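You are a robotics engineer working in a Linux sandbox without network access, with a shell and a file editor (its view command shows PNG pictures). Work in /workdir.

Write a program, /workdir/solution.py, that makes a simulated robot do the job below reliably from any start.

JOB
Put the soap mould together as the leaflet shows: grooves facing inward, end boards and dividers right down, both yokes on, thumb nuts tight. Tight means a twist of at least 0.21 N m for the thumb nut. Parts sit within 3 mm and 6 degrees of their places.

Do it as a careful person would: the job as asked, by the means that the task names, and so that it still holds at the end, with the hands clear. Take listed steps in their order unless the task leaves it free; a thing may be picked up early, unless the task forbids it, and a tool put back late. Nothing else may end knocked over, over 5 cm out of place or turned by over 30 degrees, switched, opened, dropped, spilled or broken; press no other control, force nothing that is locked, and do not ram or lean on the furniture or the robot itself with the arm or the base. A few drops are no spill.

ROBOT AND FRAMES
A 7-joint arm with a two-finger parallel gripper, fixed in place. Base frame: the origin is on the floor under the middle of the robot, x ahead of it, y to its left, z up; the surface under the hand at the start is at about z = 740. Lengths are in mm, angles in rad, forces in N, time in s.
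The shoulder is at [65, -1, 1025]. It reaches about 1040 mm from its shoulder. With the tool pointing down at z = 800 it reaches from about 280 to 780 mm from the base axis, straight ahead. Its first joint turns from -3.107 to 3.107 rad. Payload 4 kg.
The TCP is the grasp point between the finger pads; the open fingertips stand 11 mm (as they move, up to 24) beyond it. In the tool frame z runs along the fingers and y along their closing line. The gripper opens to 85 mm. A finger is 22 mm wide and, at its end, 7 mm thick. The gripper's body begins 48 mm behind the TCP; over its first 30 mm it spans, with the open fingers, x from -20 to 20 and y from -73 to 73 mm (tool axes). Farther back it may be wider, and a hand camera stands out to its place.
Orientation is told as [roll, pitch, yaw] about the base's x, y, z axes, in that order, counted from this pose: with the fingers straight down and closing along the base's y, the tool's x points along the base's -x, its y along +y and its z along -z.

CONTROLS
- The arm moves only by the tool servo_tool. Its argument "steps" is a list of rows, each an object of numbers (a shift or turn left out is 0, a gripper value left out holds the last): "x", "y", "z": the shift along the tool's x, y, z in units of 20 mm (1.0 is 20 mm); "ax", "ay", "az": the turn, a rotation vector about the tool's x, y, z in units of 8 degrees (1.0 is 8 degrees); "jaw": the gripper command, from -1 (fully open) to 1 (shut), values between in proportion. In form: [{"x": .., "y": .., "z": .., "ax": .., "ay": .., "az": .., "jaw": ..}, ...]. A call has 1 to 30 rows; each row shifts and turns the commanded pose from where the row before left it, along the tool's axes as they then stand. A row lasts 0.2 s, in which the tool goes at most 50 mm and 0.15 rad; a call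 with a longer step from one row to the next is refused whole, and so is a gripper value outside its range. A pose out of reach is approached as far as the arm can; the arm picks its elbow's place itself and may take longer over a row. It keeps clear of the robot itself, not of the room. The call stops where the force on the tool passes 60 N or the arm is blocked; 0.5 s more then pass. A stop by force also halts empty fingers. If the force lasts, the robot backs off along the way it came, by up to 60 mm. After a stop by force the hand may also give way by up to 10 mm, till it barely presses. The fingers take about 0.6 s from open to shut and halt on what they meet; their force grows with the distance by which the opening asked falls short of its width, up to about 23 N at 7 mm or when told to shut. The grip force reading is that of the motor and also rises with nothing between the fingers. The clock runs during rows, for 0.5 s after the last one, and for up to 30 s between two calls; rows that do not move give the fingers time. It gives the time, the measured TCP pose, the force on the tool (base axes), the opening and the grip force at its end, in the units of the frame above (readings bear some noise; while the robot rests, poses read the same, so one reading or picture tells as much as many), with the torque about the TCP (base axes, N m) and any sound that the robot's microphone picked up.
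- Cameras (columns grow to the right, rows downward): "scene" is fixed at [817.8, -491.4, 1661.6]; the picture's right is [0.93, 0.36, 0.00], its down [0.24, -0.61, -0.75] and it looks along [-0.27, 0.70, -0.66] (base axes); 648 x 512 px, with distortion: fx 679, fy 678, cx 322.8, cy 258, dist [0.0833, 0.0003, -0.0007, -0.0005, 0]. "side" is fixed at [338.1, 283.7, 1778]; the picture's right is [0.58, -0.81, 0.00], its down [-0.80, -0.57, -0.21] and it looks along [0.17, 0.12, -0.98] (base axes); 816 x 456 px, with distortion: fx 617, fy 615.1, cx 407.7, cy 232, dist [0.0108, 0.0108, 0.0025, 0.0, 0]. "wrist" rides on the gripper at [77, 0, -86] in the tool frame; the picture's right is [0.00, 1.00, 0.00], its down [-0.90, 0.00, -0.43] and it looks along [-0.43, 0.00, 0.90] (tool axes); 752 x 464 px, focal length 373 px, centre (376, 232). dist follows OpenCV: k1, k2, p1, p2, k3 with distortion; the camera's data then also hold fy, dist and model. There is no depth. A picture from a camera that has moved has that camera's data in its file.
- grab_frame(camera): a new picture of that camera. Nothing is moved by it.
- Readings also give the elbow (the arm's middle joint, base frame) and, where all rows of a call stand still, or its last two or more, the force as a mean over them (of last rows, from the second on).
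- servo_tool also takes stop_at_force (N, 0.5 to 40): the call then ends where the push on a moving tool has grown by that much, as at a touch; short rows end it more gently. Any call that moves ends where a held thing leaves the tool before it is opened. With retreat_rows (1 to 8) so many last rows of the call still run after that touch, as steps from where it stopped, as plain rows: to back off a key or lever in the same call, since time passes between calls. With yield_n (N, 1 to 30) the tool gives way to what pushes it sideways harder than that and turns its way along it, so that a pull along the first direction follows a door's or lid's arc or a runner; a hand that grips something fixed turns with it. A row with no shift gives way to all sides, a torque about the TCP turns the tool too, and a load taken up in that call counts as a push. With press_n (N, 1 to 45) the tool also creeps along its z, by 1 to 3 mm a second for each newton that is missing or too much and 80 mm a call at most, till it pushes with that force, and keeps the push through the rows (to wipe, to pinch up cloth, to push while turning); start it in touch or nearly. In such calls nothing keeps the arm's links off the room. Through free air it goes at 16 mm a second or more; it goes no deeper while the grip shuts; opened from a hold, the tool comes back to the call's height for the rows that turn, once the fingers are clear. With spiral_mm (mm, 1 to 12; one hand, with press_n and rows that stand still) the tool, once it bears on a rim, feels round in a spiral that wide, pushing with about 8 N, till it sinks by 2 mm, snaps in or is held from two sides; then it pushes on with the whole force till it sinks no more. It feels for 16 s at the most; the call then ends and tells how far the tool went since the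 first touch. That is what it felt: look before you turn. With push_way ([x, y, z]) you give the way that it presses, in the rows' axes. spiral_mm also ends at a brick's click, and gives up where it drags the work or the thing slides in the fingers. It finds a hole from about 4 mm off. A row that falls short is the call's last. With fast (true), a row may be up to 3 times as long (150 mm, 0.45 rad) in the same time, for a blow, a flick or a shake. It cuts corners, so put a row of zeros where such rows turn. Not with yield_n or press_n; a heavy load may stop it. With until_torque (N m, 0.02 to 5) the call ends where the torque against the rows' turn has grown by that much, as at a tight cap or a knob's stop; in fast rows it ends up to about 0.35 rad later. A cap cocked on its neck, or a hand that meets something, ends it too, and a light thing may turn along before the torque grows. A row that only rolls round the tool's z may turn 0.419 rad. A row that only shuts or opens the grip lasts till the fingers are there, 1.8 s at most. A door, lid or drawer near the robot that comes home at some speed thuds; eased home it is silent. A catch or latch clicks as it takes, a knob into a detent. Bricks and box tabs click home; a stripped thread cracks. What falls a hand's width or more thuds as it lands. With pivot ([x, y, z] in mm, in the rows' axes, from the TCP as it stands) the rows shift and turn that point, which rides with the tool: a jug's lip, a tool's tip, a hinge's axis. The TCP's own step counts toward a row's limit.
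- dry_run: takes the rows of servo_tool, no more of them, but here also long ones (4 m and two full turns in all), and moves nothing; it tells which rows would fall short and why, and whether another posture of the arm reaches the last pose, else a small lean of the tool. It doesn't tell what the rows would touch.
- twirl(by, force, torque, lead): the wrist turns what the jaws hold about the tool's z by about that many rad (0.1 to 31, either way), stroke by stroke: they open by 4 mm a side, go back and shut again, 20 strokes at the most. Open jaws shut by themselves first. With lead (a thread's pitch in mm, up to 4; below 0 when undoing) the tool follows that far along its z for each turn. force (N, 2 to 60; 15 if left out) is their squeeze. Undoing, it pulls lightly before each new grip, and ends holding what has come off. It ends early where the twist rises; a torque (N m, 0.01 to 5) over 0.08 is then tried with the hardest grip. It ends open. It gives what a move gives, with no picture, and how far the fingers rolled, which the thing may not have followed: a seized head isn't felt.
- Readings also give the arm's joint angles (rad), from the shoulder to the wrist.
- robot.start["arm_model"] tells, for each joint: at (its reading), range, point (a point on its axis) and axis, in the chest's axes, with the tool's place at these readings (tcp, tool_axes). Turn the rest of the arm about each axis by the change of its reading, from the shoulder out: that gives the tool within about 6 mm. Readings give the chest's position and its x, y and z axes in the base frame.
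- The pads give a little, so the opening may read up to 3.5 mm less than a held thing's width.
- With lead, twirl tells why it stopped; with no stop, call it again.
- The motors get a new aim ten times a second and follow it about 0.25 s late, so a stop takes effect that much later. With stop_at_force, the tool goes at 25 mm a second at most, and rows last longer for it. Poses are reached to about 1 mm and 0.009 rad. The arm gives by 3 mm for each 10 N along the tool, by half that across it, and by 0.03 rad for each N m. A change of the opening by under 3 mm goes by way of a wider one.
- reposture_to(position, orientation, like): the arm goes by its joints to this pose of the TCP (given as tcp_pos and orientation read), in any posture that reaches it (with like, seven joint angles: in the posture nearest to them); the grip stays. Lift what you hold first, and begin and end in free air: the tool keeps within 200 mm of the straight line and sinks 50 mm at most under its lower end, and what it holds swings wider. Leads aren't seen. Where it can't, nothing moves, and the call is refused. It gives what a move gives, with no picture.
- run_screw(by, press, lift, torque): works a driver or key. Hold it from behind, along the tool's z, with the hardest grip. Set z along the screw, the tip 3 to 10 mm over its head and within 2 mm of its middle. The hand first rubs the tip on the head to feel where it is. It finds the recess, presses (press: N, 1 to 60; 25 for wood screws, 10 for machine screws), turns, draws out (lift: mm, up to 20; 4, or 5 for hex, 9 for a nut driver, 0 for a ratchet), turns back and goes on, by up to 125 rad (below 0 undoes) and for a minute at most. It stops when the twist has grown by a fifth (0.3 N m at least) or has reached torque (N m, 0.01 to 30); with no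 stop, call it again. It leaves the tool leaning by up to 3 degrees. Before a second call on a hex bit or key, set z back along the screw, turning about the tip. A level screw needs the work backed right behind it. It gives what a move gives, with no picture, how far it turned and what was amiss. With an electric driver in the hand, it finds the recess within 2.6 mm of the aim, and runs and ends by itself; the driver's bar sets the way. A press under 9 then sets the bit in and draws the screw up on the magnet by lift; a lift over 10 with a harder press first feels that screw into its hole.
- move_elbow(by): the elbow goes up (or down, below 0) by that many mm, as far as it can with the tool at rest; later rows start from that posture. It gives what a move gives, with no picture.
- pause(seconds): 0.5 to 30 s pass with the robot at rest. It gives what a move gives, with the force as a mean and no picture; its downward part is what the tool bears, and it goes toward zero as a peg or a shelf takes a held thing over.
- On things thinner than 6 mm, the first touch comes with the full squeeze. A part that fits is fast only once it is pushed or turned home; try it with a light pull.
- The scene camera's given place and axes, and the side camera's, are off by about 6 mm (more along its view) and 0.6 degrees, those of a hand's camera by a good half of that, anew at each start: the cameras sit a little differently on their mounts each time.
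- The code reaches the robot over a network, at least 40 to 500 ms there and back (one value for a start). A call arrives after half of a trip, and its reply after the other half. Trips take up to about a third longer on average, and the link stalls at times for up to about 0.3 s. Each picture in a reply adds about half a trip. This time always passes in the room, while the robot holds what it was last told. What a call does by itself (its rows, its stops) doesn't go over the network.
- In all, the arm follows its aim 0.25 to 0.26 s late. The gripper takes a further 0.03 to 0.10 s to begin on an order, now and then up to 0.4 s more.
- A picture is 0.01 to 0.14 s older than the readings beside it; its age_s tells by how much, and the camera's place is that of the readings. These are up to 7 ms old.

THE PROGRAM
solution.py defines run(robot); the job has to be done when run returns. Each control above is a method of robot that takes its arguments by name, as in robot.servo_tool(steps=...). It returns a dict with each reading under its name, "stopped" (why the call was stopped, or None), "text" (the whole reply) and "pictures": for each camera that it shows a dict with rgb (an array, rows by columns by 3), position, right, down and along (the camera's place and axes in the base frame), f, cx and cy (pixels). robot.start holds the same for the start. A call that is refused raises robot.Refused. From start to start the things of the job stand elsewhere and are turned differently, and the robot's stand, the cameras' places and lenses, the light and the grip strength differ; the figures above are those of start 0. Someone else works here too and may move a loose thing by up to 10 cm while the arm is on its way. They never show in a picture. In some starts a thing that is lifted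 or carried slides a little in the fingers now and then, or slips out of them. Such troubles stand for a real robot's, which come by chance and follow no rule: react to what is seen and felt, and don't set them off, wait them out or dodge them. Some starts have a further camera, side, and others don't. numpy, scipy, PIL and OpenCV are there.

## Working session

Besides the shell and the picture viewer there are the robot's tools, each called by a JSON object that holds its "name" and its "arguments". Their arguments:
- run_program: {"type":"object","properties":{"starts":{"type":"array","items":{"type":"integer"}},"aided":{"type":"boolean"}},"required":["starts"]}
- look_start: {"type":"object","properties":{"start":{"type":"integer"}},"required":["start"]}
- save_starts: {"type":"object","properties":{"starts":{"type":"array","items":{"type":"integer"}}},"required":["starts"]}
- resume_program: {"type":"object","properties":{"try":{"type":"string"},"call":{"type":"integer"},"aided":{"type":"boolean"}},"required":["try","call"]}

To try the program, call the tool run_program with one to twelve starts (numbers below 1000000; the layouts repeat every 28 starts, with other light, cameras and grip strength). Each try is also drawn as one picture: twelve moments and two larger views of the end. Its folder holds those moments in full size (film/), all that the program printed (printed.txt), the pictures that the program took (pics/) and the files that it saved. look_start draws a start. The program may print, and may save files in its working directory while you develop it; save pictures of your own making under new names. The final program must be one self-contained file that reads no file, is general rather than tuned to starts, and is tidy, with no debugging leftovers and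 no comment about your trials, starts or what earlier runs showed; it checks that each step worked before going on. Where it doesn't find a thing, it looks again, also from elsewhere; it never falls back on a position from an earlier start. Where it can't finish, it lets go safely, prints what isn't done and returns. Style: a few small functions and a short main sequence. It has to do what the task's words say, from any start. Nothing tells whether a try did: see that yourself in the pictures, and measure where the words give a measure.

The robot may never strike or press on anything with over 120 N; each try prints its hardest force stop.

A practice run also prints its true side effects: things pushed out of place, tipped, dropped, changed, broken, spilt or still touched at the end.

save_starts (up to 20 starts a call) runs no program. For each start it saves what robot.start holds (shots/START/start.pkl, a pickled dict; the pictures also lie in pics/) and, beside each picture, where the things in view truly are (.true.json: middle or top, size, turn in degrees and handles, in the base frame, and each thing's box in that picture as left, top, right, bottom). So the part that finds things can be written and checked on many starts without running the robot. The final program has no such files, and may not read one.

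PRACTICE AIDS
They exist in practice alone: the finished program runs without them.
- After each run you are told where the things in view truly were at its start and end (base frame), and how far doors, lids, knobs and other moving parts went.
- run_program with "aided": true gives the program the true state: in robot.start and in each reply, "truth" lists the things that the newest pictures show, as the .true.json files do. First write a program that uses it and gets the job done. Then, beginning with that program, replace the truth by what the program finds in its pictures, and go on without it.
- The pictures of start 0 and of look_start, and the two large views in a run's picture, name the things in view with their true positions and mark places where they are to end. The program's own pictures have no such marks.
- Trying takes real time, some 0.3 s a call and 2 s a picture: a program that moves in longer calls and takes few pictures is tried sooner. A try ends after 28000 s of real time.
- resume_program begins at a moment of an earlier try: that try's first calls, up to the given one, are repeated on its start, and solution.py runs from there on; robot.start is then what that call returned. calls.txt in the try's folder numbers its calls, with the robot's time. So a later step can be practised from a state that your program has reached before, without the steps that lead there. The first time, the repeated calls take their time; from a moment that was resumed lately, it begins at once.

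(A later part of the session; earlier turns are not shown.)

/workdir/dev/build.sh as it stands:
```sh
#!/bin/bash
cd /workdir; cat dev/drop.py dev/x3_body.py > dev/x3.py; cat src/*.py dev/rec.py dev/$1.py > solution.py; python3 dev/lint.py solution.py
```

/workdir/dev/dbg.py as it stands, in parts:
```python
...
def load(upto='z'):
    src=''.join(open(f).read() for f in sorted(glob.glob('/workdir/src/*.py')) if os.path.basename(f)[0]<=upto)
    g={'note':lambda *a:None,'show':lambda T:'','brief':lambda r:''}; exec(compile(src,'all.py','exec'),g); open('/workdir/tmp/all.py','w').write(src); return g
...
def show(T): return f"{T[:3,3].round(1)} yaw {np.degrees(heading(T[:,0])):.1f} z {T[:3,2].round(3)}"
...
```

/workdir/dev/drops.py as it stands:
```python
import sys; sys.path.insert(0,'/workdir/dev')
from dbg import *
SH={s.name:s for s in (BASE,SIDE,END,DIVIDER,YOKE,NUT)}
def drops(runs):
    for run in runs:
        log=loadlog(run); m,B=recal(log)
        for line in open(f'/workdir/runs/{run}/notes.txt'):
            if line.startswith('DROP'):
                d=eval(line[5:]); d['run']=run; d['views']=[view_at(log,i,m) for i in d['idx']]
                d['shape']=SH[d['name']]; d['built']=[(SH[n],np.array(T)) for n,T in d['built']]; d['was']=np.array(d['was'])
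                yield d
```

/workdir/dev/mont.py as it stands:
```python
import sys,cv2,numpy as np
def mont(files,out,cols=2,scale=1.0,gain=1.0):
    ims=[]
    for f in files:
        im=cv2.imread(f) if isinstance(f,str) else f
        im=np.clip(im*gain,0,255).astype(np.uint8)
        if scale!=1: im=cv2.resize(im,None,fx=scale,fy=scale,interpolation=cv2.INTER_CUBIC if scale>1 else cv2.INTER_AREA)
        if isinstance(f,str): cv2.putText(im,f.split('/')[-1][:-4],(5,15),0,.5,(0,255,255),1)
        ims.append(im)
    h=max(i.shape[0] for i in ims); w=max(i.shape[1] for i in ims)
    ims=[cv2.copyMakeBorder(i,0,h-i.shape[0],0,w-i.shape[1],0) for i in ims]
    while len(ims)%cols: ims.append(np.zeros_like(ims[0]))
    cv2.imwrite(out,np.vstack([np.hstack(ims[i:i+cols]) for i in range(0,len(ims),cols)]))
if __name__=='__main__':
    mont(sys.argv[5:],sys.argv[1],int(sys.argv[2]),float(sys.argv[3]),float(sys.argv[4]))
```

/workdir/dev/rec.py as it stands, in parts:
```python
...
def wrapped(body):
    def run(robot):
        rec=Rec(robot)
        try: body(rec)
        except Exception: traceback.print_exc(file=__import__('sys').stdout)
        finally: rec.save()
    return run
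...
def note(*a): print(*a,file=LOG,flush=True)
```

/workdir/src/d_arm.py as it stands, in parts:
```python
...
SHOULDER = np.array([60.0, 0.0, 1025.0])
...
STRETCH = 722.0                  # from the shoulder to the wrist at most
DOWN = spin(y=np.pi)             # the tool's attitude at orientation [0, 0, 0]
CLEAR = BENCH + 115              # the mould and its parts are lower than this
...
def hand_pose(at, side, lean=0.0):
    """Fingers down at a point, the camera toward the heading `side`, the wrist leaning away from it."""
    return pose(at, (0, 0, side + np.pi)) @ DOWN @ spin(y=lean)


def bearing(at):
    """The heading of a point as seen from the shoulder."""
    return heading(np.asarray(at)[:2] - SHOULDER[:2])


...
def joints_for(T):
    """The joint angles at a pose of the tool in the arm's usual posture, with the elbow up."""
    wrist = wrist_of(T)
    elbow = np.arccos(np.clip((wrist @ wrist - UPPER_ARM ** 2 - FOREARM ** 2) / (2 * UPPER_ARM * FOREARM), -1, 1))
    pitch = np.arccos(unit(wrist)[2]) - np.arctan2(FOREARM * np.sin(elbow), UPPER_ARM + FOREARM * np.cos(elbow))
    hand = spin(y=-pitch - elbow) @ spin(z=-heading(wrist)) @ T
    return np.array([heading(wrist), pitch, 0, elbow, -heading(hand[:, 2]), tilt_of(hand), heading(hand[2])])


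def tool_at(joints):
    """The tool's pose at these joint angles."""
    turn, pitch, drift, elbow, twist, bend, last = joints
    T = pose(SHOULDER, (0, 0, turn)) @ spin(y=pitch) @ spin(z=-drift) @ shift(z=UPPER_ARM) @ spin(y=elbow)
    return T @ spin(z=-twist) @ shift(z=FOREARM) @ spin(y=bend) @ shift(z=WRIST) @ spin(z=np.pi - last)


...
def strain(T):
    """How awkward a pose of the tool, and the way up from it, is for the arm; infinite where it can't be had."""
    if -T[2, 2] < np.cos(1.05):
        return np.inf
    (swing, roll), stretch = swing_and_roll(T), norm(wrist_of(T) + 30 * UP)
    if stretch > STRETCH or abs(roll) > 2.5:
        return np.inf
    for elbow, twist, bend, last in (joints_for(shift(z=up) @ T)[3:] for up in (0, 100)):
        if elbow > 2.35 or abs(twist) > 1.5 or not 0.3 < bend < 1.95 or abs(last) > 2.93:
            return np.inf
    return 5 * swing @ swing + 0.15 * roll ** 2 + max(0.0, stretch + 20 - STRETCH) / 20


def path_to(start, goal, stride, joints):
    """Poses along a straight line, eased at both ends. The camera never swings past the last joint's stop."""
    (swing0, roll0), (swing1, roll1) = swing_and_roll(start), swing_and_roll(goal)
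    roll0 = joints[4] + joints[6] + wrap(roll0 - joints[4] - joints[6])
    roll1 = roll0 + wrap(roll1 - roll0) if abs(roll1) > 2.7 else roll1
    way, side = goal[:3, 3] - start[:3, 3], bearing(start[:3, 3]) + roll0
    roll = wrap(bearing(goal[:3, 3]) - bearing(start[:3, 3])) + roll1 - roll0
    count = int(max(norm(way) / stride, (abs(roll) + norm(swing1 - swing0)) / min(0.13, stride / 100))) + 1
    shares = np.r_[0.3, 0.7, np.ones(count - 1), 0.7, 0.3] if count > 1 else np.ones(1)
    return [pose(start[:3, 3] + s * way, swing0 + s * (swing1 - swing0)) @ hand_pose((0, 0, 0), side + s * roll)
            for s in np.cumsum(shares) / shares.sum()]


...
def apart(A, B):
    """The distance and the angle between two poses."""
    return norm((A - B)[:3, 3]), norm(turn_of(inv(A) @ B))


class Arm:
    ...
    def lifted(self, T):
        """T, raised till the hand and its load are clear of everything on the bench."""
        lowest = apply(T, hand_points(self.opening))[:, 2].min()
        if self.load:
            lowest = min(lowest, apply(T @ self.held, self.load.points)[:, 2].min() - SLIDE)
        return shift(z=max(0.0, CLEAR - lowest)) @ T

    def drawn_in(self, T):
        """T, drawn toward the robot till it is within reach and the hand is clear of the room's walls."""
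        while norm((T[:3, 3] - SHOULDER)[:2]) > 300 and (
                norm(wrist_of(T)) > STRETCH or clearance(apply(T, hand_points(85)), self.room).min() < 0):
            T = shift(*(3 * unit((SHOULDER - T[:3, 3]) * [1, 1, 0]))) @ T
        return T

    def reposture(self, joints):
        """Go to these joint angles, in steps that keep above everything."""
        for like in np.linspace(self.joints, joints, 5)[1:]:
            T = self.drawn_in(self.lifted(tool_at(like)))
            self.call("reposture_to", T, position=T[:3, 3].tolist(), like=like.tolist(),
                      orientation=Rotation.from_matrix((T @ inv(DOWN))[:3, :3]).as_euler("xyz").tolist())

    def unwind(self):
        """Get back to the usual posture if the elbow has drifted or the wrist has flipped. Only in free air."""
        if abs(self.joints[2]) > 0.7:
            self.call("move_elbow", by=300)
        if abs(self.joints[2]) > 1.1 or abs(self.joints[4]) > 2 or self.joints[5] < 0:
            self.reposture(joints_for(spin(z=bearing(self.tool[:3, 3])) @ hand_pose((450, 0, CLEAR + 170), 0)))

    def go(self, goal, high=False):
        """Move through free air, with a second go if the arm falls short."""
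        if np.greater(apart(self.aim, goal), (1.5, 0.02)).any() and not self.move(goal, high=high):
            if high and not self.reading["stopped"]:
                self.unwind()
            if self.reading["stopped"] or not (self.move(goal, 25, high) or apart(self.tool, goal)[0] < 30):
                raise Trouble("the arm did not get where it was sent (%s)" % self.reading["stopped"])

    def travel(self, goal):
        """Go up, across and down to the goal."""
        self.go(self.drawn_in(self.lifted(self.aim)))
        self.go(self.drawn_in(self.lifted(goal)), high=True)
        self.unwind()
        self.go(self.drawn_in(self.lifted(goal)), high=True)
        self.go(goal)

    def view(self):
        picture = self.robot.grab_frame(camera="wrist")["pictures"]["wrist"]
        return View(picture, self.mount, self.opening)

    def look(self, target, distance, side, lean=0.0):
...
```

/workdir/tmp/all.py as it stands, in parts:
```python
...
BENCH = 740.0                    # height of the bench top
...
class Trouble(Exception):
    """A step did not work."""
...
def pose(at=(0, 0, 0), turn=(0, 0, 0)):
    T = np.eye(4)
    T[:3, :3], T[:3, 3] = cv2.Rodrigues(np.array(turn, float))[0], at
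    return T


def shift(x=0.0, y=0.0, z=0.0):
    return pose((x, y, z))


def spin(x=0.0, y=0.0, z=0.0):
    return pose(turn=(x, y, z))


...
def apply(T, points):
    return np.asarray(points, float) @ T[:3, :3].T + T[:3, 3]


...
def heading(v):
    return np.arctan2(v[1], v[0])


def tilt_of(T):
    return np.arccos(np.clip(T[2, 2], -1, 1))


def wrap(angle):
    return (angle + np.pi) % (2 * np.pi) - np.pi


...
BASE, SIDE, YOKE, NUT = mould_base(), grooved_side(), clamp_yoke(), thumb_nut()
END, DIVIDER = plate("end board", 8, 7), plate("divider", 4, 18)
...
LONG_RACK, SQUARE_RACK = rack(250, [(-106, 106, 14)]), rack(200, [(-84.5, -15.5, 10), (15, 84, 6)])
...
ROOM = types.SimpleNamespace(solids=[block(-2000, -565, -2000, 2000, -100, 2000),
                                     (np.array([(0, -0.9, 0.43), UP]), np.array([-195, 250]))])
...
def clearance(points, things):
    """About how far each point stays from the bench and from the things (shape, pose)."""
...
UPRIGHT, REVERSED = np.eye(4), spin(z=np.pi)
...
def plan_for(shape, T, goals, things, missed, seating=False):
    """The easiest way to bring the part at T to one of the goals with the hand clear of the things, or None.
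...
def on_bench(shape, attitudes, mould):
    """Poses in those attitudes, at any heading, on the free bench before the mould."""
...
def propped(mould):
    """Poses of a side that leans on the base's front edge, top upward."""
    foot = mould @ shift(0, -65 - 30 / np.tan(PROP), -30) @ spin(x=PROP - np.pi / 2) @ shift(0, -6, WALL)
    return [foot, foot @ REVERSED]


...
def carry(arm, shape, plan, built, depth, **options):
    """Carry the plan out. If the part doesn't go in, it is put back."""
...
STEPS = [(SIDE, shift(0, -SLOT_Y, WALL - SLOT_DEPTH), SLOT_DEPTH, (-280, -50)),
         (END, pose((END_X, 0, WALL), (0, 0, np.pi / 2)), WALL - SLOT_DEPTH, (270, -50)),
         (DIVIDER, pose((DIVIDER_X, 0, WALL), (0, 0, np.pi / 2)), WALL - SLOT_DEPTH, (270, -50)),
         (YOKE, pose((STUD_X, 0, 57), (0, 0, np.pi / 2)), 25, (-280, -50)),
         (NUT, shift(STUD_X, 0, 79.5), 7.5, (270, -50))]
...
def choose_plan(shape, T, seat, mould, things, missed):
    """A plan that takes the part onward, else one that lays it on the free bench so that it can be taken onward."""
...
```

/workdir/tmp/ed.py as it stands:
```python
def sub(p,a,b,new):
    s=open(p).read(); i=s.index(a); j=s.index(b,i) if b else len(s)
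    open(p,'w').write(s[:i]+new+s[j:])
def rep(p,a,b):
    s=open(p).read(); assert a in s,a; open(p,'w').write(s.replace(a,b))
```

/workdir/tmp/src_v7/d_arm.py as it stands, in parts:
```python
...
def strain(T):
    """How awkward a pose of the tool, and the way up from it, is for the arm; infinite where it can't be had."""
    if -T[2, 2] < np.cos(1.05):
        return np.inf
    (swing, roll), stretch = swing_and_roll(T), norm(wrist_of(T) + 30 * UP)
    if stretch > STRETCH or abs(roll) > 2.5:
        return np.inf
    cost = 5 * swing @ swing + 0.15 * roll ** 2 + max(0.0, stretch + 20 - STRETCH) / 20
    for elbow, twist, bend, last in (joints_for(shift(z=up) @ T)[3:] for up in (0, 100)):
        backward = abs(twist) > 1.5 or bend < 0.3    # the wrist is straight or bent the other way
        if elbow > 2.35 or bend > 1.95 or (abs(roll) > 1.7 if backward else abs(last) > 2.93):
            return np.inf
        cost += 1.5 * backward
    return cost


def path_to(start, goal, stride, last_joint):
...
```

```bash
cd /workdir; cat tmp/d4.py; cat tmp/d4.out | cut -c1-230 | head -50; cat tmp/p2.py; cat tmp/p3.py
```

```text
import sys; sys.path.insert(0,'dev')
from drops import *
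def racks(B): return [(LONG_RACK,B@shift(-292,14,-18)),(SQUARE_RACK,B@shift(264,12,-18))]
for k,d in enumerate(drops(['020_start30','020_start33','020_start38','020_start41'])):
    t0=time.time(); shape=d['shape']; built=d['built']; c=np.array(d['truth']['centre'],float); V=d['views']; B=built[0][1]
    F=strays_in(V,shape,d['was'][:3,3],built); t1=time.time()
    F=[(T,s) for T,s in F if norm(apply(T,shape.middle)-c)<3]
    if not F: print(k,'none'); continue
    T,s=F[0]; seat=B@{SIDE:STEPS[0][1],END:STEPS[1][1],DIVIDER:STEPS[2][1]}[shape]
    try:
        p=choose_plan(shape,T,seat,B,built+racks(B),[])
        print(k,shape.name,round(s,2),'tilt %.0f'%np.degrees(tilt_of(T)),d['truth']['tilt'],'%.1f %.1f'%(t1-t0,time.time()-t1),p.width,p.play,p.grasp[:3,3],(p.start@p.grasp)[2,2].round(2),(p.goal@p.grasp)[2,2].round(2),show(inv(B)@p.goal))
    except Trouble as e: print(k,e,time.time()-t1)
for yaw in (0,1,2,3):
  for roll in (1,-1):
    T=B@pose((-250,-150,-24),(0,0,yaw))@spin(x=roll*np.pi/2)@shift(*-SIDE.middle); t1=time.time()
    try:
        p=choose_plan(SIDE,T,B@STEPS[0][1],B,[(BASE,B),(SIDE,B@REVERSED@STEPS[0][1])],[])
        print(yaw,roll,'%.1f'%(time.time()-t1),p.width,p.play,p.grasp[:3,3],(p.start@p.grasp)[2,2].round(2),(p.goal@p.grasp)[2,2].round(2),show(inv(B)@p.goal))
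    except Trouble as e: print(e)
0 end board 0.7 tilt 1 0 20.5 0.1 8.0 12 [-0.    0.    9.63] -1.0 -1.0 [64.1  0.  55. ] yaw -90.0 z [ 0. -0.  1.]
1 end board 0.82 tilt 96 95 18.6 3.8 55.0 12 [ -0.92  18.7  -27.5 ] -0.99 -1.0 [ -27.5 -161.5  -26.5] yaw -86.9 z [-1.   -0.05  0.  ]
2 divider 0.65 tilt 1 0 22.0 0.1 4.0 12 [-0.    0.   -1.45] -1.0 -1.0 [21.5 -0.  55. ] yaw -90.0 z [-0.  0.  1.]
3 divider 0.63 tilt 2 0 29.7 0.2 4.0 12 [ 0.   -0.   -1.45] -1.0 -1.0 [21.5  0.  55. ] yaw 90.0 z [-0.  0.  1.]
4 grooved side 0.75 tilt 0 0 33.4 0.1 12.0 12 [ 0.   -0.   -3.35] -1.0 -1.0 [  0. -36.  47.] yaw -0.0 z [ 0. -0.  1.]
5 grooved side 0.77 tilt 0 0 47.5 0.1 12.0 12 [ 0.   -0.   -3.35] -1.0 -1.0 [ -0. -36.  47.] yaw 0.0 z [-0. -0.  1.]
6 end board 0.72 tilt 1 0 14.5 0.3 67.0 12 [  0.   -16.85 -19.33] -0.79 -0.78 [  -0.  -160.    23.3] yaw 90.0 z [-0. -0.  1.]
7 end board 0.73 tilt 90 90 18.2 4.0 55.0 12 [  1.87  19.49 -27.5 ] -0.99 -0.98 [  26.6 -166.8  -27.7] yaw 75.7 z [ 0.97 -0.25  0.  ]
8 divider 0.85 tilt 92 90 20.1 3.4 67.0 12 [  0.    18.49 -30.28] -0.93 -0.92 [  23.  -145.   -29.7] yaw 123.2 z [ 0.84  0.55 -0.  ]
9 divider 0.78 tilt 0 0 16.4 0.0 4.0 12 [-0.    0.   -1.45] -1.0 -1.0 [21.5  0.  55. ] yaw -90.0 z [-0.  0.  1.]
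10 end board 0.77 tilt 93 93 20.6 0.7 8.0 7 [-23.41   0.    -4.76] -0.54 -0.7 [   0.  -160.    24.6] yaw -180.0 z [-0. -0.  1.]
11 end board 0.79 tilt 90 90 17.3 11.8 55.0 12 [ 10.47 -18.68 -27.5 ] -1.0 -0.78 [  -2.7 -132.6    3.1] yaw -177.4 z [-0.1   0.99  0.  ]
12 divider 0.81 tilt 0 0 28.0 0.1 4.0 12 [-6.44  0.   -2.76] -0.92 -0.92 [21.5  0.  55. ] yaw 90.0 z [0. 0. 1.]
13 divider 0.92 tilt 90 90 21.2 0.2 67.0 12 [ -0.    18.22 -20.61] -0.7 -0.72 [   0.  -160.    24.6] yaw -90.0 z [0. 0. 1.]
14 end board 0.86 tilt 0 0 21.9 0.4 8.0 7 [ 3.9  -0.   12.24] -0.98 -0.98 [64.1  0.  55. ] yaw 90.0 z [-0.  0.  1.]
15 end board 0.82 tilt 43 43 24.3 0.1 8.0 12 [ 3.3 -0.   9.3] -0.85 -0.98 [64.1  0.  55. ] yaw 90.0 z [0. 0. 1.]
16 divider 0.9 tilt 104 105 17.2 4.3 67.0 12 [  0.    18.76 -32.12] -0.94 -0.83 [ -26.2 -151.5  -29.4] yaw -107.9 z [-0.95  0.31  0.  ]
0 1 2.0 55.0 12 [ -1.87  23.49 -27.5 ] -0.98 -0.73 [ -0.  -61.5  11.1] yaw 180.0 z [-0.    0.74  0.67]
0 -1 2.1 55.0 12 [ -1.87 -23.49 -27.5 ] -0.98 -0.73 [ -0.  -61.5  11.1] yaw 0.0 z [-0.    0.74  0.67]
1 1 2.1 55.0 12 [  1.87  23.49 -27.5 ] -0.98 -0.73 [ -0.  -61.5  11.1] yaw 180.0 z [-0.    0.74  0.67]
1 -1 1.6 55.0 12 [  1.87 -23.49 -27.5 ] -0.98 -0.73 [ -0.  -61.5  11.1] yaw 0.0 z [-0.    0.74  0.67]
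2 1 1.2 55.0 12 [  1.87  23.49 -27.5 ] -0.98 -0.73 [  0.  -61.5  11.1] yaw 180.0 z [0.   0.74 0.67]
2 -1 0.9 55.0 12 [  1.87 -23.49 -27.5 ] -0.98 -0.73 [  0.  -61.5  11.1] yaw 0.0 z [0.   0.74 0.67]
3 1 1.9 55.0 12 [  1.87  23.49 -27.5 ] -0.98 -0.73 [  0.  -61.5  11.1] yaw 180.0 z [0.   0.74 0.67]
3 -1 3.2 55.0 12 [  1.87 -23.49 -27.5 ] -0.98 -0.73 [  0.  -61.5  11.1] yaw 0.0 z [0.   0.74 0.67]
import sys; sys.path.insert(0,'dev')
from dbg import *
B=pose((411,-428,770),(0,0,np.radians(-135))); things=[(BASE,B),(ROOM,B)]
T=B@pose((-27,-160,-26),(0,0,-np.pi/2))@spin(x=np.pi/2)
print(show(inv(B)@T))
O=sorted(grasps_of(END,T,False),key=lambda o:o[0])
goals=next(ways_out(END,T,B)); print(len(O),len(goals))
for c,p in O:
    tool=p.start@p.grasp
    if p.play==12 and tool[2,2]>-0.85 and p.width==67:
        cr=crowding(tool,p.width+p.play,things)
        print(round(c,1),p.grasp[:3,3],tool[:3,2],round(cr,1),clearance(apply(tool,hand_points(79)),things).min().round(1),[(round(strain(g@p.grasp),1),round(crowding(g@p.grasp,p.width+3,things),1),(g@p.grasp)[2,2].round(2)) for g in goals if strain(g@p.grasp)<np.inf][:2])
print(show(inv(B)@plan_for(END,T,goals,things,[]).goal))
import sys; sys.path.insert(0,'dev')
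from dbg import *
B=pose((446,-463,770),(0,0,np.radians(-135))); things=[(BASE,B),(ROOM,B)]
T=B@shift(0,-160,-30)@spin(x=np.pi)
for k,turn in enumerate(NUT.alike[:5]):
  Tk=T@turn
  O=sorted(grasps_of(NUT,Tk,False),key=lambda o:o[0])
  for c,p in O:
    tool=p.start@p.grasp
    if p.play==12 and tool[2,2]>-0.75:
        cr=crowding(tool,p.width+p.play,things)
        if cr<np.inf:
            out=[]
            for a in (1.6,1.75,1.9):
                goals=on_bench(NUT,[spin(*t)@Tk for t in np.outer([a,-a],Tk[:3,1])],B)
                r=[(round(strain(g@p.grasp),1),round(clearance(apply(g@p.grasp,hand_points(p.width+3)),things).min(),1),round(float(np.arccos(-(g@p.grasp)[2,2])),2)) for g in goals if strain(g@p.grasp)<np.inf]
                out.append(max(r,key=lambda x:x[1]) if r else None)
            print(k,round(c,1),p.grasp[:3,3],round(float(np.arccos(-tool[2,2])),2),round(cr,1),out)
```

```bash
cd /workdir; ls shots | tr '\n' ' '; ls shots/0/ shots/0/pics; cat > tmp/p4.py <<'E'
import sys; sys.path.insert(0,'dev')
from dbg import *
import json
def bases():
    out=[]
    for s in range(28):
        for f in glob.glob(f'shots/{s}/pics/*.true.json'):
            j=json.load(open(f)); j=j if isinstance(j,list) else j.get('things',j)
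            b=[t for t in j if t['name']=='mould base']
            if b:
                T=pose(list(b[0].get('centre',b[0].get('middle'))[:2])+[770],(0,0,np.radians(b[0].get('yaw',0))))
                if T[:2,1]@T[:2,3]<0: T=T@REVERSED
                out.append((s,T)); break
    return out
if __name__=='__main__':
    Bs=bases(); print([(s,round(norm(B[:2,3]-SHOULDER[:2]))) for s,B in Bs])
    rng=np.random.default_rng(int(sys.argv[1]))
    for k in range(int(sys.argv[2])):
        s,B=Bs[rng.integers(len(Bs))]; shape=[SIDE,END,DIVIDER][k%3]; seat=B@STEPS[k%3][1]
        things=[(BASE,B),(ROOM,B),(LONG_RACK,B@shift(-292,14,-18)),(SQUARE_RACK,B@shift(264,12,-18))]
        while True:
            x,y=rng.uniform(-350,350),rng.uniform(-220,60)
            T=B@pose((x,y,0),(0,0,rng.uniform(0,6.3)))@spin(x=rng.choice([-1,1])*np.pi/2)@shift(*-shape.middle)
            T=shift(z=BENCH+0.1-apply(T,shape.points)[:,2].min())@T
            if clearance(apply(T,shape.points),things).min()>0: break
            T=shift(z=12)@T
            c=clearance(apply(T,shape.points),things)
            if c.min()>0 and (c<0.5).mean()>0.35: break
        out=[]; t0=time.time()
        for step in range(5):
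            try: p=choose_plan(shape,T,seat,B,things,[])
            except Trouble: out.append('NONE'); break
            if apart(p.goal,seat)[0]<1: out.append('seat'); break
            T=p.goal
            if shape is SIDE and any(np.allclose(T,P) for P in propped(B)): T=B@shift(0,-72,25)@(UPRIGHT if T[:3,0]@B[:3,0]>0 else REVERSED); out.append('prop')
            else: out.append('up' if tilt_of(T)<0.1 else 'flat')
        print(s,round(norm(B[:2,3]-SHOULDER[:2])),shape.name,round(x),round(y),out,round(time.time()-t0),flush=True)
E
(timeout 560 python3 tmp/p4.py 1 30 > tmp/p4a.out 2>&1 &) ; timeout 560 python3 tmp/p4.py 2 30 > tmp/p4b.out 2>&1; cat tmp/p4a.out tmp/p4b.out
```

```text
0 1 10 11 12 13 14 15 16 17 18 19 2 20 21 22 23 24 25 26 27 3 4 5 6 7 8 9 shots/0/:
pics
start.pkl

shots/0/pics:
000_scene.json
000_scene.png
000_scene.true.json
000_side.json
000_side.png
000_side.true.json
000_wrist.json
000_wrist.png
000_wrist.true.json
[(0, 601), (2, 553), (3, 553), (4, 560), (5, 554), (6, 601), (7, 554), (8, 550), (9, 572), (10, 603), (11, 554), (12, 602), (13, 601), (16, 550), (17, 603), (18, 554), (19, 554), (22, 554), (24, 602), (25, 554), (26, 560), (27, 554)]
11 554 grooved side 315 -180 ['prop', 'seat'] 3
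6 601 end board 35 -212 ['up', 'seat'] 1
12 602 divider 337 49 ['flat', 'up', 'seat'] 6
7 554 grooved side -156 -175 ['prop', 'seat'] 3
10 603 end board -269 -45 ['up', 'seat'] 0
8 550 divider 292 -209 ['up', 'seat'] 0
25 554 grooved side 212 -166 ['prop', 'seat'] 2
5 554 end board 253 25 ['flat', 'up', 'seat'] 4
16 550 divider -345 -39 ['up', 'seat'] 0
10 603 grooved side -170 -200 ['flat', 'prop', 'seat'] 15
19 554 end board 139 -184 ['flat', 'up', 'seat'] 6
10 603 divider 159 -118 ['flat', 'up', 'seat'] 6
13 601 grooved side 3 -215 ['flat', 'flat', 'flat', 'flat', 'flat'] 82
16 550 end board -204 33 ['flat', 'up', 'seat'] 6
7 554 divider 349 -147 ['flat', 'up', 'seat'] 6
16 550 grooved side -16 -184 ['flat', 'flat', 'flat', 'flat', 'flat'] 63
13 601 end board 198 -150 ['up', 'seat'] 0
27 554 divider -326 -168 ['up', 'seat'] 0
11 554 grooved side 7 -180 ['flat', 'prop', 'seat'] 15
7 554 end board -256 -207 ['flat', 'up', 'seat'] 6
5 554 divider 208 -32 ['flat', 'up', 'seat'] 6
9 572 grooved side -334 -187 ['flat', 'prop', 'seat'] 14
4 560 end board 70 -147 ['up', 'seat'] 1
19 554 divider -282 -13 ['flat', 'up', 'seat'] 7
2 553 grooved side 269 -131 ['flat', 'prop', 'seat'] 18
24 602 end board -307 -194 ['up', 'seat'] 1
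19 554 divider -114 -183 ['flat', 'up', 'seat'] 6
[(0, 601), (2, 553), (3, 553), (4, 560), (5, 554), (6, 601), (7, 554), (8, 550), (9, 572), (10, 603), (11, 554), (12, 602), (13, 601), (16, 550), (17, 603), (18, 554), (19, 554), (22, 554), (24, 602), (25, 554), (26, 560), (27, 554)]
24 602 grooved side -76 -168 ['flat', 'prop', 'seat'] 15
12 602 end board 274 -3 ['flat', 'up', 'seat'] 5
26 560 divider -209 28 ['up', 'seat'] 0
11 554 grooved side -280 -209 ['prop', 'seat'] 2
13 601 end board 278 14 ['flat', 'up', 'seat'] 5
18 554 divider -213 -172 ['flat', 'up', 'seat'] 6
16 550 grooved side -271 -214 ['flat', 'flat', 'flat', 'flat', 'flat'] 80
3 553 end board 306 -10 ['flat', 'up', 'seat'] 6
25 554 divider 299 0 ['flat', 'up', 'seat'] 6
0 601 grooved side -343 12 ['flat', 'flat', 'flat', 'flat', 'flat'] 67
24 602 end board -345 -179 ['flat', 'up', 'seat'] 5
19 554 divider 287 49 ['up', 'seat'] 0
5 554 grooved side 80 -196 ['flat', 'prop', 'seat'] 15
2 553 end board 332 -51 ['flat', 'up', 'seat'] 5
22 554 divider -348 34 ['flat', 'up', 'seat'] 7
11 554 grooved side -213 -202 ['flat', 'prop', 'seat'] 16
27 554 end board -340 1 ['flat', 'up', 'seat'] 6
25 554 divider 172 -208 ['up', 'seat'] 1
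12 602 grooved side -223 4 ['flat', 'prop', 'seat'] 17
26 560 end board 163 -146 ['up', 'seat'] 1
25 554 divider 319 -172 ['up', 'seat'] 1
10 603 grooved side -188 -202 ['prop', 'seat'] 3
8 550 end board -288 -178 ['flat', 'up', 'seat'] 6
16 550 divider -5 -152 ['flat', 'up', 'seat'] 6
10 603 grooved side -310 -8 ['flat', 'prop', 'seat'] 16
10 603 end board -198 -214 ['up', 'seat'] 1
6 601 divider -195 30 ['up', 'seat'] 1
22 554 grooved side 147 -123 ['prop', 'seat'] 3
2 553 end board -184 -174 ['up', 'seat'] 0
10 603 divider 131 -114 ['flat', 'up', 'seat'] 7
```

```bash
cd /workdir; cat > tmp/p5.py <<'E'
import sys; sys.path.insert(0,'tmp')
from p4 import *
Bs=dict(bases())
for s in (0,16,11):
    B=Bs[s]; things=[(BASE,B),(ROOM,B)]; print(s,show(B),np.degrees(wrap(heading(B[:,1])-bearing(B[:3,3]))))
    for g in propped(B)[:1]:
        o=[]
        for side in (0,np.pi):
          for lean in np.arange(-9,10)/10:
            for up in (1,-1):
                T=spin(x=up*np.pi/2)
                rim=shift(*SIDE.middle)@spin(x=-np.sign(T[2,1])*np.pi/2)@shift(z=6-4.5)
                G=g@rim@hand_pose((0,0,0),side,lean)@shift(0,0,-20)
                if G[2,2]<0 and side==0: o.append((lean,round(strain(G),1),joints_for(G)[3:].round(2),joints_for(shift(z=100)@G)[3:].round(2)))
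        for x in o[::2]: print('  ',x)
    for roll in (1,-1):
        r=[]
        for yaw in (-25,-15,0,15,25,155,165,180,195,205):
            T=B@pose((0,-160,-24),(0,0,np.radians(yaw)))@spin(x=roll*np.pi/2)@shift(*-SIDE.middle)
            p=plan_for(SIDE,T,propped(B),things,[])
            r.append((yaw,None if p is None else p.grasp[:3,3].round().tolist()))
        print(roll,r)
E
python3 tmp/p5.py
```

```text
0 [499. 411. 770.] yaw -45.0 z [0. 0. 1.] 1.886708145710874
   (np.float64(-0.9), inf, array([ 1.73, -1.28,  1.16,  0.51]), array([ 1.77, -1.21,  1.21,  0.33]))
   (np.float64(-0.7), np.float64(4.9), array([ 1.93, -1.5 ,  0.96,  0.67]), array([ 1.95, -1.35,  1.  ,  0.41]))
   (np.float64(-0.5), inf, array([ 2.11, -1.83,  0.81,  0.9 ]), array([ 2.11, -1.57,  0.78,  0.52]))
   (np.float64(-0.3), inf, array([ 2.25, -2.29,  0.73,  1.18]), array([ 2.23, -1.92,  0.56,  0.72]))
   (np.float64(-0.1), inf, array([ 2.34, -2.81,  0.72,  1.45]), array([ 2.3 , -2.56,  0.4 ,  1.15]))
   (np.float64(0.1), inf, array([2.35, 2.95, 0.73, 1.68]), array([2.31, 2.79, 0.38, 1.87]))
   (np.float64(0.3), inf, array([2.29, 2.44, 0.75, 1.92]), array([2.27, 2.1 , 0.54, 2.35]))
   (np.float64(0.5), inf, array([2.17, 1.98, 0.82, 2.17]), array([2.16, 1.7 , 0.74, 2.56]))
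   (np.float64(0.7), inf, array([2.  , 1.62, 0.95, 2.4 ]), array([2.02, 1.45, 0.95, 2.68]))
   (np.float64(0.9), inf, array([1.81, 1.37, 1.12, 2.57]), array([1.85, 1.29, 1.17, 2.77]))
1 [(-25, None), (-15, None), (0, None), (15, None), (25, None), (155, None), (165, None), (180, None), (195, None), (205, None)]
-1 [(-25, None), (-15, None), (0, None), (15, None), (25, None), (155, None), (165, None), (180, None), (195, None), (205, None)]
16 [ 446. -392.  770.] yaw -135.0 z [ 0. -0.  1.] 0.44186100494825914
   (np.float64(-0.9), inf, array([ 1.9 , -1.3 ,  1.13,  0.67]), array([ 1.95, -1.22,  1.19,  0.46]))
   (np.float64(-0.7), inf, array([ 2.1 , -1.56,  0.96,  0.86]), array([ 2.12, -1.39,  0.99,  0.55]))
   (np.float64(-0.5), inf, array([ 2.28, -1.93,  0.86,  1.1 ]), array([ 2.28, -1.65,  0.79,  0.68]))
   (np.float64(-0.3), inf, array([ 2.42, -2.4 ,  0.85,  1.35]), array([ 2.39, -2.06,  0.61,  0.9 ]))
   (np.float64(-0.1), inf, array([ 2.5 , -2.89,  0.89,  1.52]), array([ 2.46, -2.7 ,  0.48,  1.29]))
   (np.float64(0.1), inf, array([2.51, 2.92, 0.9 , 1.63]), array([2.47, 2.75, 0.48, 1.83]))
   (np.float64(0.3), inf, array([2.43, 2.43, 0.86, 1.79]), array([2.4 , 2.1 , 0.61, 2.23]))
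   (np.float64(0.5), inf, array([2.29, 1.97, 0.87, 2.03]), array([2.29, 1.68, 0.79, 2.45]))
   (np.float64(0.7), inf, array([2.12, 1.59, 0.96, 2.27]), array([2.14, 1.42, 0.98, 2.58]))
   (np.float64(0.9), inf, array([1.92, 1.33, 1.12, 2.46]), array([1.97, 1.24, 1.18, 2.67]))
1 [(-25, None), (-15, None), (0, None), (15, None), (25, None), (155, None), (165, None), (180, None), (195, None), (205, None)]
-1 [(-25, None), (-15, None), (0, None), (15, None), (25, None), (155, None), (165, None), (180, None), (195, None), (205, None)]
11 [ 411. -428.  770.] yaw -135.0 z [ 0. -0.  1.] 5.64504568730833
   (np.float64(-0.9), inf, array([ 1.79, -1.18,  1.18,  0.57]), array([ 1.83, -1.12,  1.25,  0.39]))
   (np.float64(-0.7), np.float64(4.8), array([ 2.  , -1.4 ,  0.98,  0.74]), array([ 2.02, -1.26,  1.04,  0.48]))
   (np.float64(-0.5), inf, array([ 2.19, -1.73,  0.84,  0.98]), array([ 2.18, -1.47,  0.83,  0.59]))
   (np.float64(-0.3), inf, array([ 2.35, -2.2 ,  0.79,  1.28]), array([ 2.32, -1.82,  0.64,  0.79]))
   (np.float64(-0.1), inf, array([ 2.46, -2.71,  0.84,  1.53]), array([ 2.42, -2.41,  0.49,  1.17]))
   (np.float64(0.1), inf, array([2.51, 3.09, 0.9 , 1.67]), array([2.47, 3.05, 0.47, 1.72]))
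   (np.float64(0.3), inf, array([2.47, 2.62, 0.91, 1.78]), array([2.44, 2.35, 0.59, 2.14]))
   (np.float64(0.5), inf, array([2.36, 2.16, 0.91, 1.95]), array([2.35, 1.88, 0.76, 2.37]))
   (np.float64(0.7), inf, array([2.2 , 1.77, 0.97, 2.17]), array([2.22, 1.57, 0.94, 2.51]))
   (np.float64(0.9), inf, array([2.01, 1.47, 1.09, 2.37]), array([2.06, 1.37, 1.13, 2.6 ]))
1 [(-25, [-90.0, 25.0, -28.0]), (-15, [-90.0, 25.0, -28.0]), (0, [-90.0, 25.0, -28.0]), (15, [-90.0, 25.0, -28.0]), (25, [-90.0, 25.0, -28.0]), (155, [-90.0, 25.0, -28.0]), (165, [-90.0, 25.0, -28.0]), (180, [-90.0, 25.0, -28.0]), (195, [-90.0, 25.0, -28.0]), (205, [-90.0, 25.0, -28.0])]
-1 [(-25, [90.0, -25.0, -28.0]), (-15, [90.0, -25.0, -28.0]), (0, [90.0, -25.0, -28.0]), (15, [90.0, -25.0, -28.0]), (25, [90.0, -25.0, -28.0]), (155, [90.0, -25.0, -28.0]), (165, [90.0, -25.0, -28.0]), (180, [90.0, -25.0, -28.0]), (195, [90.0, -25.0, -28.0]), (205, [90.0, -25.0, -28.0])]
```

```bash
cd /workdir; cat dev/drop.py dev/x3_body.py; cat dev/x4.py
```

```text
def forced_drop(arm, goal, rng):
    """open the fingers somewhere on the way to the goal"""
    up, over = [arm.drawn_in(arm.lifted(T)) for T in (arm.aim, goal)]
    if rng.random() < 0.4:
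        way = path_to(arm.aim, up, 25, arm.reading["joint angles"][6])
    else:
        arm.move(up)
        way = path_to(arm.aim, over, 45, arm.reading["joint angles"][6])[:26]
    k = rng.integers(0, len(way))
    way = way[:k + 2]
    rows = [row_of(inv(a) @ b) for a, b in zip([arm.aim] + way, way)]
    rows[max(0, len(rows) - 3)]["jaw"] = 1 - (arm.opening + 12) / 42.5
    arm.call("servo_tool", way[-1], steps=rows)
    was = arm.load.name; arm.load = None
    return was
_lower_into = lower_into
PLAN = {}
def lower_into(arm, seat, depth, nudge=1.3, on_stud=False):
    name = arm.load.name
    if nudge < 10 and PLAN.get(name):
        if PLAN[name].pop(0):
            forced_drop(arm, shift(z=depth + 15) @ seat @ inv(arm.held), PLAN["rng"])
            note("FORCED DROP", name, show(arm.tool))
            raise Trouble("the %s was dropped for practice" % name)
    return _lower_into(arm, seat, depth, nudge, on_stud)
_run = run
def main(robot):
    rng = np.random.default_rng(int(abs(robot.start["force"][0]) * 1000 + robot.start["pictures"]["scene"]["position"][0] * 10) % 99991)
    PLAN["rng"] = rng
    for s in (SIDE, END, DIVIDER, YOKE, NUT):
        PLAN[s.name] = [bool(rng.random() < 0.6), False] if rng.random() < 0.5 else [False, bool(rng.random() < 0.6)]
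    note("PLAN", PLAN)
    _run(robot)
run = wrapped(main)
_find=find
FORCE={}
def find(arm, shape, built, racks, near, last):
    if FORCE.pop('last',None): last=arm.left
    return _find(arm, shape, built, racks, near, last)
def main(robot):
    arm=Arm(robot); mould=find_base(arm); built,racks,arm.room=[(BASE,mould)],{},[(ROOM,mould)]
    for turn in (REVERSED, UPRIGHT):
        last=None
        for i in range(4):
            T,beside=find(arm,NUT,built,racks,(270,-50),last)
            note("MESS",show(T))
            if T[2,2]<-0.8: break
            if T[2,2]>0.8: turns=[(T@t)[:3,1]*1.7 for t in NUT.alike]
            else: turns=[unit(np.cross(T[:3,2],-UP))*0.96]
            things=built+beside+arm.room
            plan=plan_for(NUT,T,on_bench(NUT,[spin(*t)@T for t in turns],mould),things,[]) or plan_for(NUT,T,on_bench(NUT,[T],mould),things,[])
            try: carry(arm,NUT,plan,built,20,nudge=50)
            except Trouble as t: note("MESS TROUBLE",t)
            last=arm.left
        FORCE['last']=True; arm.left=T
        note("MESS DONE")
        add_part(arm,NUT,mould@turn@STEPS[4][1],7.5,(270,-50),built,racks)
        built.append((NUT,mould@turn@STEPS[4][1]))
    print("done")
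run = wrapped(main)
```

```bash
cd /workdir; python3 - <<'E'
import sys; sys.path.insert(0,'tmp')
from ed import *
p='src/d_arm.py'
sub(p,'''    return np.array([heading(wrist), pitch, 0''','''

def tool_at''','''    twist, bend, last = -heading(hand[:, 2]), tilt_of(hand), heading(hand[2])
    if abs(twist) > np.pi / 2:    # the wrist bends the other way
        twist, bend, last = wrap(twist + np.pi), -bend, wrap(last + np.pi)
    return np.array([heading(wrist), pitch, 0, elbow, twist, bend, last])
''')
sub(p,'''    for elbow, twist, bend, last in (joints_for''','''def path_to''','''    cost = 5 * swing @ swing + 0.15 * roll ** 2 + max(0.0, stretch + 20 - STRETCH) / 20
    for elbow, _, bend, last in (joints_for(shift(z=up) @ T)[3:] for up in (0, 100)):
        if elbow > 2.35 or not 0.2 < abs(bend) < 1.95 or abs(last) > 2.93:
            return np.inf
        cost += 1.5 * (bend < STRAIGHT)
    return cost


''')
rep(p,'''DOWN = spin(y=np.pi) ''','''STRAIGHT = 0.3                   # a wrist that is bent less, or the other way, is moved by its joints
DOWN = spin(y=np.pi) ''')
rep(p,''' or abs(self.joints[4]) > 2 or self.joints[5] < 0:''',''' or abs(self.joints[4]) > 2:''')
sub(p,'''    def travel(self''','''    def view(self''','''    def travel(self, goal):
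        """Go up, across and down to the goal."""
        above = self.drawn_in(self.lifted(goal))
        self.go(self.drawn_in(self.lifted(self.aim)))
        if min(self.joints[5], joints_for(above)[5]) < STRAIGHT:
            self.reposture(joints_for(above))
        self.go(above, high=True)
        self.unwind()
        self.go(above, high=True)
        self.go(goal)

''')
E
sed -i 's/arm.reading\["joint angles"\]\[6\]/arm.joints/' dev/drop.py
cat > dev/x8.py <<'E'
_find=find
FORCE={}
def find(arm, shape, built, racks, near, last):
    if FORCE.pop('last',None): last=arm.left
    return _find(arm, shape, built, racks, near, last)
_add=add_part
def add_part(arm, shape, place, depth, near, built, racks):
    rng=FORCE['rng']; mould=built[0][1]
    if shape is YOKE: raise Trouble("enough")
    if len(built) in FORCE['which']:
        T,beside=find(arm,shape,built,racks,near,None)
        goals=on_bench(shape,[spin(x=0.4)],mould)
        if shape is not SIDE: goals=[g for g in goals if (g[:3,2]@mould[:3,1])<-0.15]
        plan=None
        for i in rng.permutation(len(goals)):
            plan=plan or plan_for(shape,T,[goals[i]],built+beside+arm.room,[],seating=True)
        try: carry(arm,shape,plan,built,20,nudge=50)
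        except Trouble as t: note("MESS TROUBLE",t)
        FORCE['last']=True
        note("MESS DONE",len(arm.robot.log))
    _add(arm, shape, place, depth, near, built, racks)
_run=run
def main(robot):
    rng=FORCE['rng']=np.random.default_rng(int(robot.start["pictures"]["scene"]["position"][0] * 100) % 99991)
    FORCE['which']={int(rng.integers(1,3)),int(rng.integers(3,5)),int(rng.integers(5,7))}
    _run(robot)
run = wrapped(main)
E
bash dev/build.sh x8 | grep -v ' top$'; (timeout 200 python3 tmp/p4.py 1 30 > tmp/p4a.out 2>&1 &) ; timeout 200 python3 tmp/p4.py 2 30 > tmp/p4b.out 2>&1; cat tmp/p4a.out tmp/p4b.out | grep -v '^\[' | awk '{printf "%s; ", $0}'
```

```text
11 554 grooved side 315 -180 ['prop', 'seat'] 3; 6 601 end board 35 -212 ['up', 'seat'] 1; 12 602 divider 337 49 ['flat', 'up', 'seat'] 7; 7 554 grooved side -156 -175 ['prop', 'seat'] 3; 10 603 end board -269 -45 ['up', 'seat'] 1; 8 550 divider 292 -209 ['up', 'seat'] 1; 25 554 grooved side 212 -166 ['prop', 'seat'] 2; 5 554 end board 253 25 ['flat', 'up', 'seat'] 7; 16 550 divider -345 -39 ['up', 'seat'] 1; 10 603 grooved side -170 -200 ['prop', 'seat'] 2; 19 554 end board 139 -184 ['flat', 'up', 'seat'] 6; 10 603 divider 159 -118 ['flat', 'up', 'seat'] 6; 13 601 grooved side 3 -215 ['prop', 'seat'] 3; 16 550 end board -204 33 ['up', 'seat'] 0; 7 554 divider 349 -147 ['flat', 'up', 'seat'] 6; 16 550 grooved side -16 -184 ['prop', 'seat'] 2; 13 601 end board 198 -150 ['up', 'seat'] 1; 27 554 divider -326 -168 ['up', 'seat'] 0; 11 554 grooved side 7 -180 ['prop', 'seat'] 2; 7 554 end board -256 -207 ['flat', 'up', 'seat'] 6; 5 554 divider 208 -32 ['up', 'seat'] 1; 9 572 grooved side -334 -187 ['prop', 'seat'] 2; 4 560 end board 70 -147 ['up', 'seat'] 1; 19 554 divider -282 -13 ['up', 'seat'] 1; 2 553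 grooved side 269 -131 ['prop', 'seat'] 3; 24 602 end board -307 -194 ['up', 'seat'] 1; 19 554 divider -114 -183 ['flat', 'up', 'seat'] 7; 8 550 grooved side 86 -187 ['prop', 'seat'] 2; 26 560 end board -286 -43 ['up', 'seat'] 1; 3 553 divider 215 0 ['flat', 'up', 'seat'] 7; 24 602 grooved side -76 -168 ['prop', 'seat'] 2; 12 602 end board 274 -3 ['flat', 'up', 'seat'] 7; 26 560 divider -209 28 ['up', 'seat'] 1; 11 554 grooved side -280 -209 ['prop', 'seat'] 3; 13 601 end board 278 14 ['up', 'seat'] 1; 18 554 divider -213 -172 ['flat', 'up', 'seat'] 7; 16 550 grooved side -271 -214 ['prop', 'seat'] 2; 3 553 end board 306 -10 ['flat', 'up', 'seat'] 6; 25 554 divider 299 0 ['flat', 'up', 'seat'] 6; 0 601 grooved side -343 12 ['prop', 'seat'] 3; 24 602 end board -345 -179 ['up', 'seat'] 1; 19 554 divider 287 49 ['up', 'seat'] 1; 5 554 grooved side 80 -196 ['prop', 'seat'] 2; 2 553 end board 332 -51 ['flat', 'up', 'seat'] 6; 22 554 divider -348 34 ['up', 'seat'] 0; 11 554 grooved side -213 -202 ['prop', 'seat'] 2; 27 554 end board -340 1 ['flat', 'up', 'seat'] 7; 25 554 divider 172 -208 ['up', 'seat'] 1; 12 602 grooved side -223 4 ['prop', 'seat'] 3; 26 560 end board 163 -146 ['up', 'seat'] 1; 25 554 divider 319 -172 ['up', 'seat'] 1; 10 603 grooved side -188 -202 ['prop', 'seat'] 3; 8 550 end board -288 -178 ['flat', 'up', 'seat'] 6; 16 550 divider -5 -152 ['flat', 'up', 'seat'] 6; 10 603 grooved side -310 -8 ['prop', 'seat'] 2; 10 603 end board -198 -214 ['up', 'seat'] 1; 6 601 divider -195 30 ['up', 'seat'] 1; 22 554 grooved side 147 -123 ['prop', 'seat'] 3; 2 553 end board -184 -174 ['up', 'seat'] 0; 10 603 divider 131 -114 ['flat', 'up', 'seat'] 7; 
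```

{"name": "run_program", "arguments": {"starts": [110,111], "aided": true}}

```text
start 110: the program ran to its end; ended at 1763 s after 603 calls; force stops 0; side effects: none; picture: runs/034_start110/film.png
truly, at the start (base frame, mm): grooved side middle [607.0, -256.0, 771.0], turned -130.0 degrees; end board middle [234.0, -626.0, 771.0], turned -135.0 degrees; divider middle [163.0, -697.0, 771.0], turned -135.0 degrees; clamp yoke middle [615.0, -68.0, 748.0], turned 7.0 degrees; grooved side middle [649.0, -291.0, 771.0], turned 50.0 degrees; end board middle [273.0, -665.0, 771.0], turned -135.0 degrees; divider middle [202.0, -735.0, 771.0], turned -135.0 degrees; clamp yoke middle [486.0, -260.0, 755.0], turned 176.0 degrees; thumb nut middle [122.0, -554.0, 747.0], turned 107.0 degrees; thumb nut middle [91.0, -631.0, 759.0], turned 144.0 degrees; dividers board middle [199.0, -661.0, 746.0], turned -135.0 degrees
truly, at the end (base frame, mm): grooved side middle [350.0, -438.0, 790.0], turned -135.0 degrees; end board middle [421.0, -418.0, 797.0], turned -45.0 degrees; divider middle [361.0, -479.0, 797.0], turned 135.0 degrees; clamp yoke middle [615.0, -68.0, 748.0], turned 7.0 degrees; grooved side middle [401.0, -489.0, 790.0], turned 45.0 degrees; end board middle [330.0, -509.0, 797.0], turned -45.0 degrees; divider middle [391.0, -449.0, 797.0], turned 135.0 degrees; clamp yoke middle [486.0, -260.0, 755.0], turned 176.0 degrees; thumb nut middle [122.0, -554.0, 747.0], turned 107.0 degrees; thumb nut middle [89.0, -629.0, 759.0], turned 143.0 degrees; mould base middle [375.0, -463.0, 791.0], turned -135.0 degrees; dividers board middle [197.0, -660.0, 746.0], turned -136.0 degrees; mould leaflet middle [586.0,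 -690.0, 873.0], turned -140.0 degrees; sides board middle [607.0, -256.0, 746.0], turned -130.0 degrees
Trying again: the grooved side slipped out of the fingers
Trying again: the grooved side slipped out of the fingers
Trying again: the divider slipped out of the fingers
Stopped: enough. Not done: the first clamp yoke, the second clamp yoke, the first thumb nut, the second thumb nut.

start 111: the program ran to its end; ended at 1303 s after 482 calls; force stops 0; side effects: none; picture: runs/034_start111/film.png
truly, at the start (base frame, mm): grooved side middle [614.0, -241.0, 771.0], turned -136.0 degrees; end board middle [269.0, -590.0, 771.0], turned -135.0 degrees; divider middle [199.0, -661.0, 771.0], turned -135.0 degrees; clamp yoke middle [636.0, -53.0, 748.0], turned 179.0 degrees; grooved side middle [653.0, -280.0, 771.0], turned 44.0 degrees; end board middle [308.0, -629.0, 771.0], turned -135.0 degrees; divider middle [238.0, -700.0, 771.0], turned -135.0 degrees; clamp yoke middle [495.0, -187.0, 755.0], turned 150.0 degrees; thumb nut middle [246.0, -533.0, 759.0], turned 135.0 degrees; thumb nut middle [117.0, -585.0, 750.0], turned -163.0 degrees; sides board middle [614.0, -241.0, 746.0], turned -136.0 degrees; mould base middle [411.0, -428.0, 791.0], turned -135.0 degrees
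truly, at the end (base frame, mm): grooved side middle [385.0, -402.0, 790.0], turned -135.0 degrees; end board middle [456.0, -383.0, 797.0], turned -45.0 degrees; divider middle [396.0, -444.0, 797.0], turned -45.0 degrees; clamp yoke middle [636.0, -53.0, 748.0], turned 179.0 degrees; grooved side middle [437.0, -454.0, 790.0], turned 45.0 degrees; end board middle [365.0, -473.0, 797.0], turned -45.0 degrees; divider middle [426.0, -414.0, 797.0], turned -45.0 degrees; clamp yoke middle [495.0, -187.0, 755.0], turned 150.0 degrees; thumb nut middle [246.0, -533.0, 759.0], turned 135.0 degrees; thumb nut middle [117.0, -584.0, 750.0], turned -162.0 degrees; mould base middle [411.0, -428.0, 791.0], turned -135.0 degrees; dividers board middle [233.0, -625.0, 746.0], turned -135.0 degrees; mould leaflet middle [637.0, -641.0, 873.0], turned -138.0 degrees; sides board middle [614.0, -241.0, 746.0], turned -136.0 degrees
Stopped: enough. Not done: the first clamp yoke, the second clamp yoke, the first thumb nut, the second thumb nut.
```

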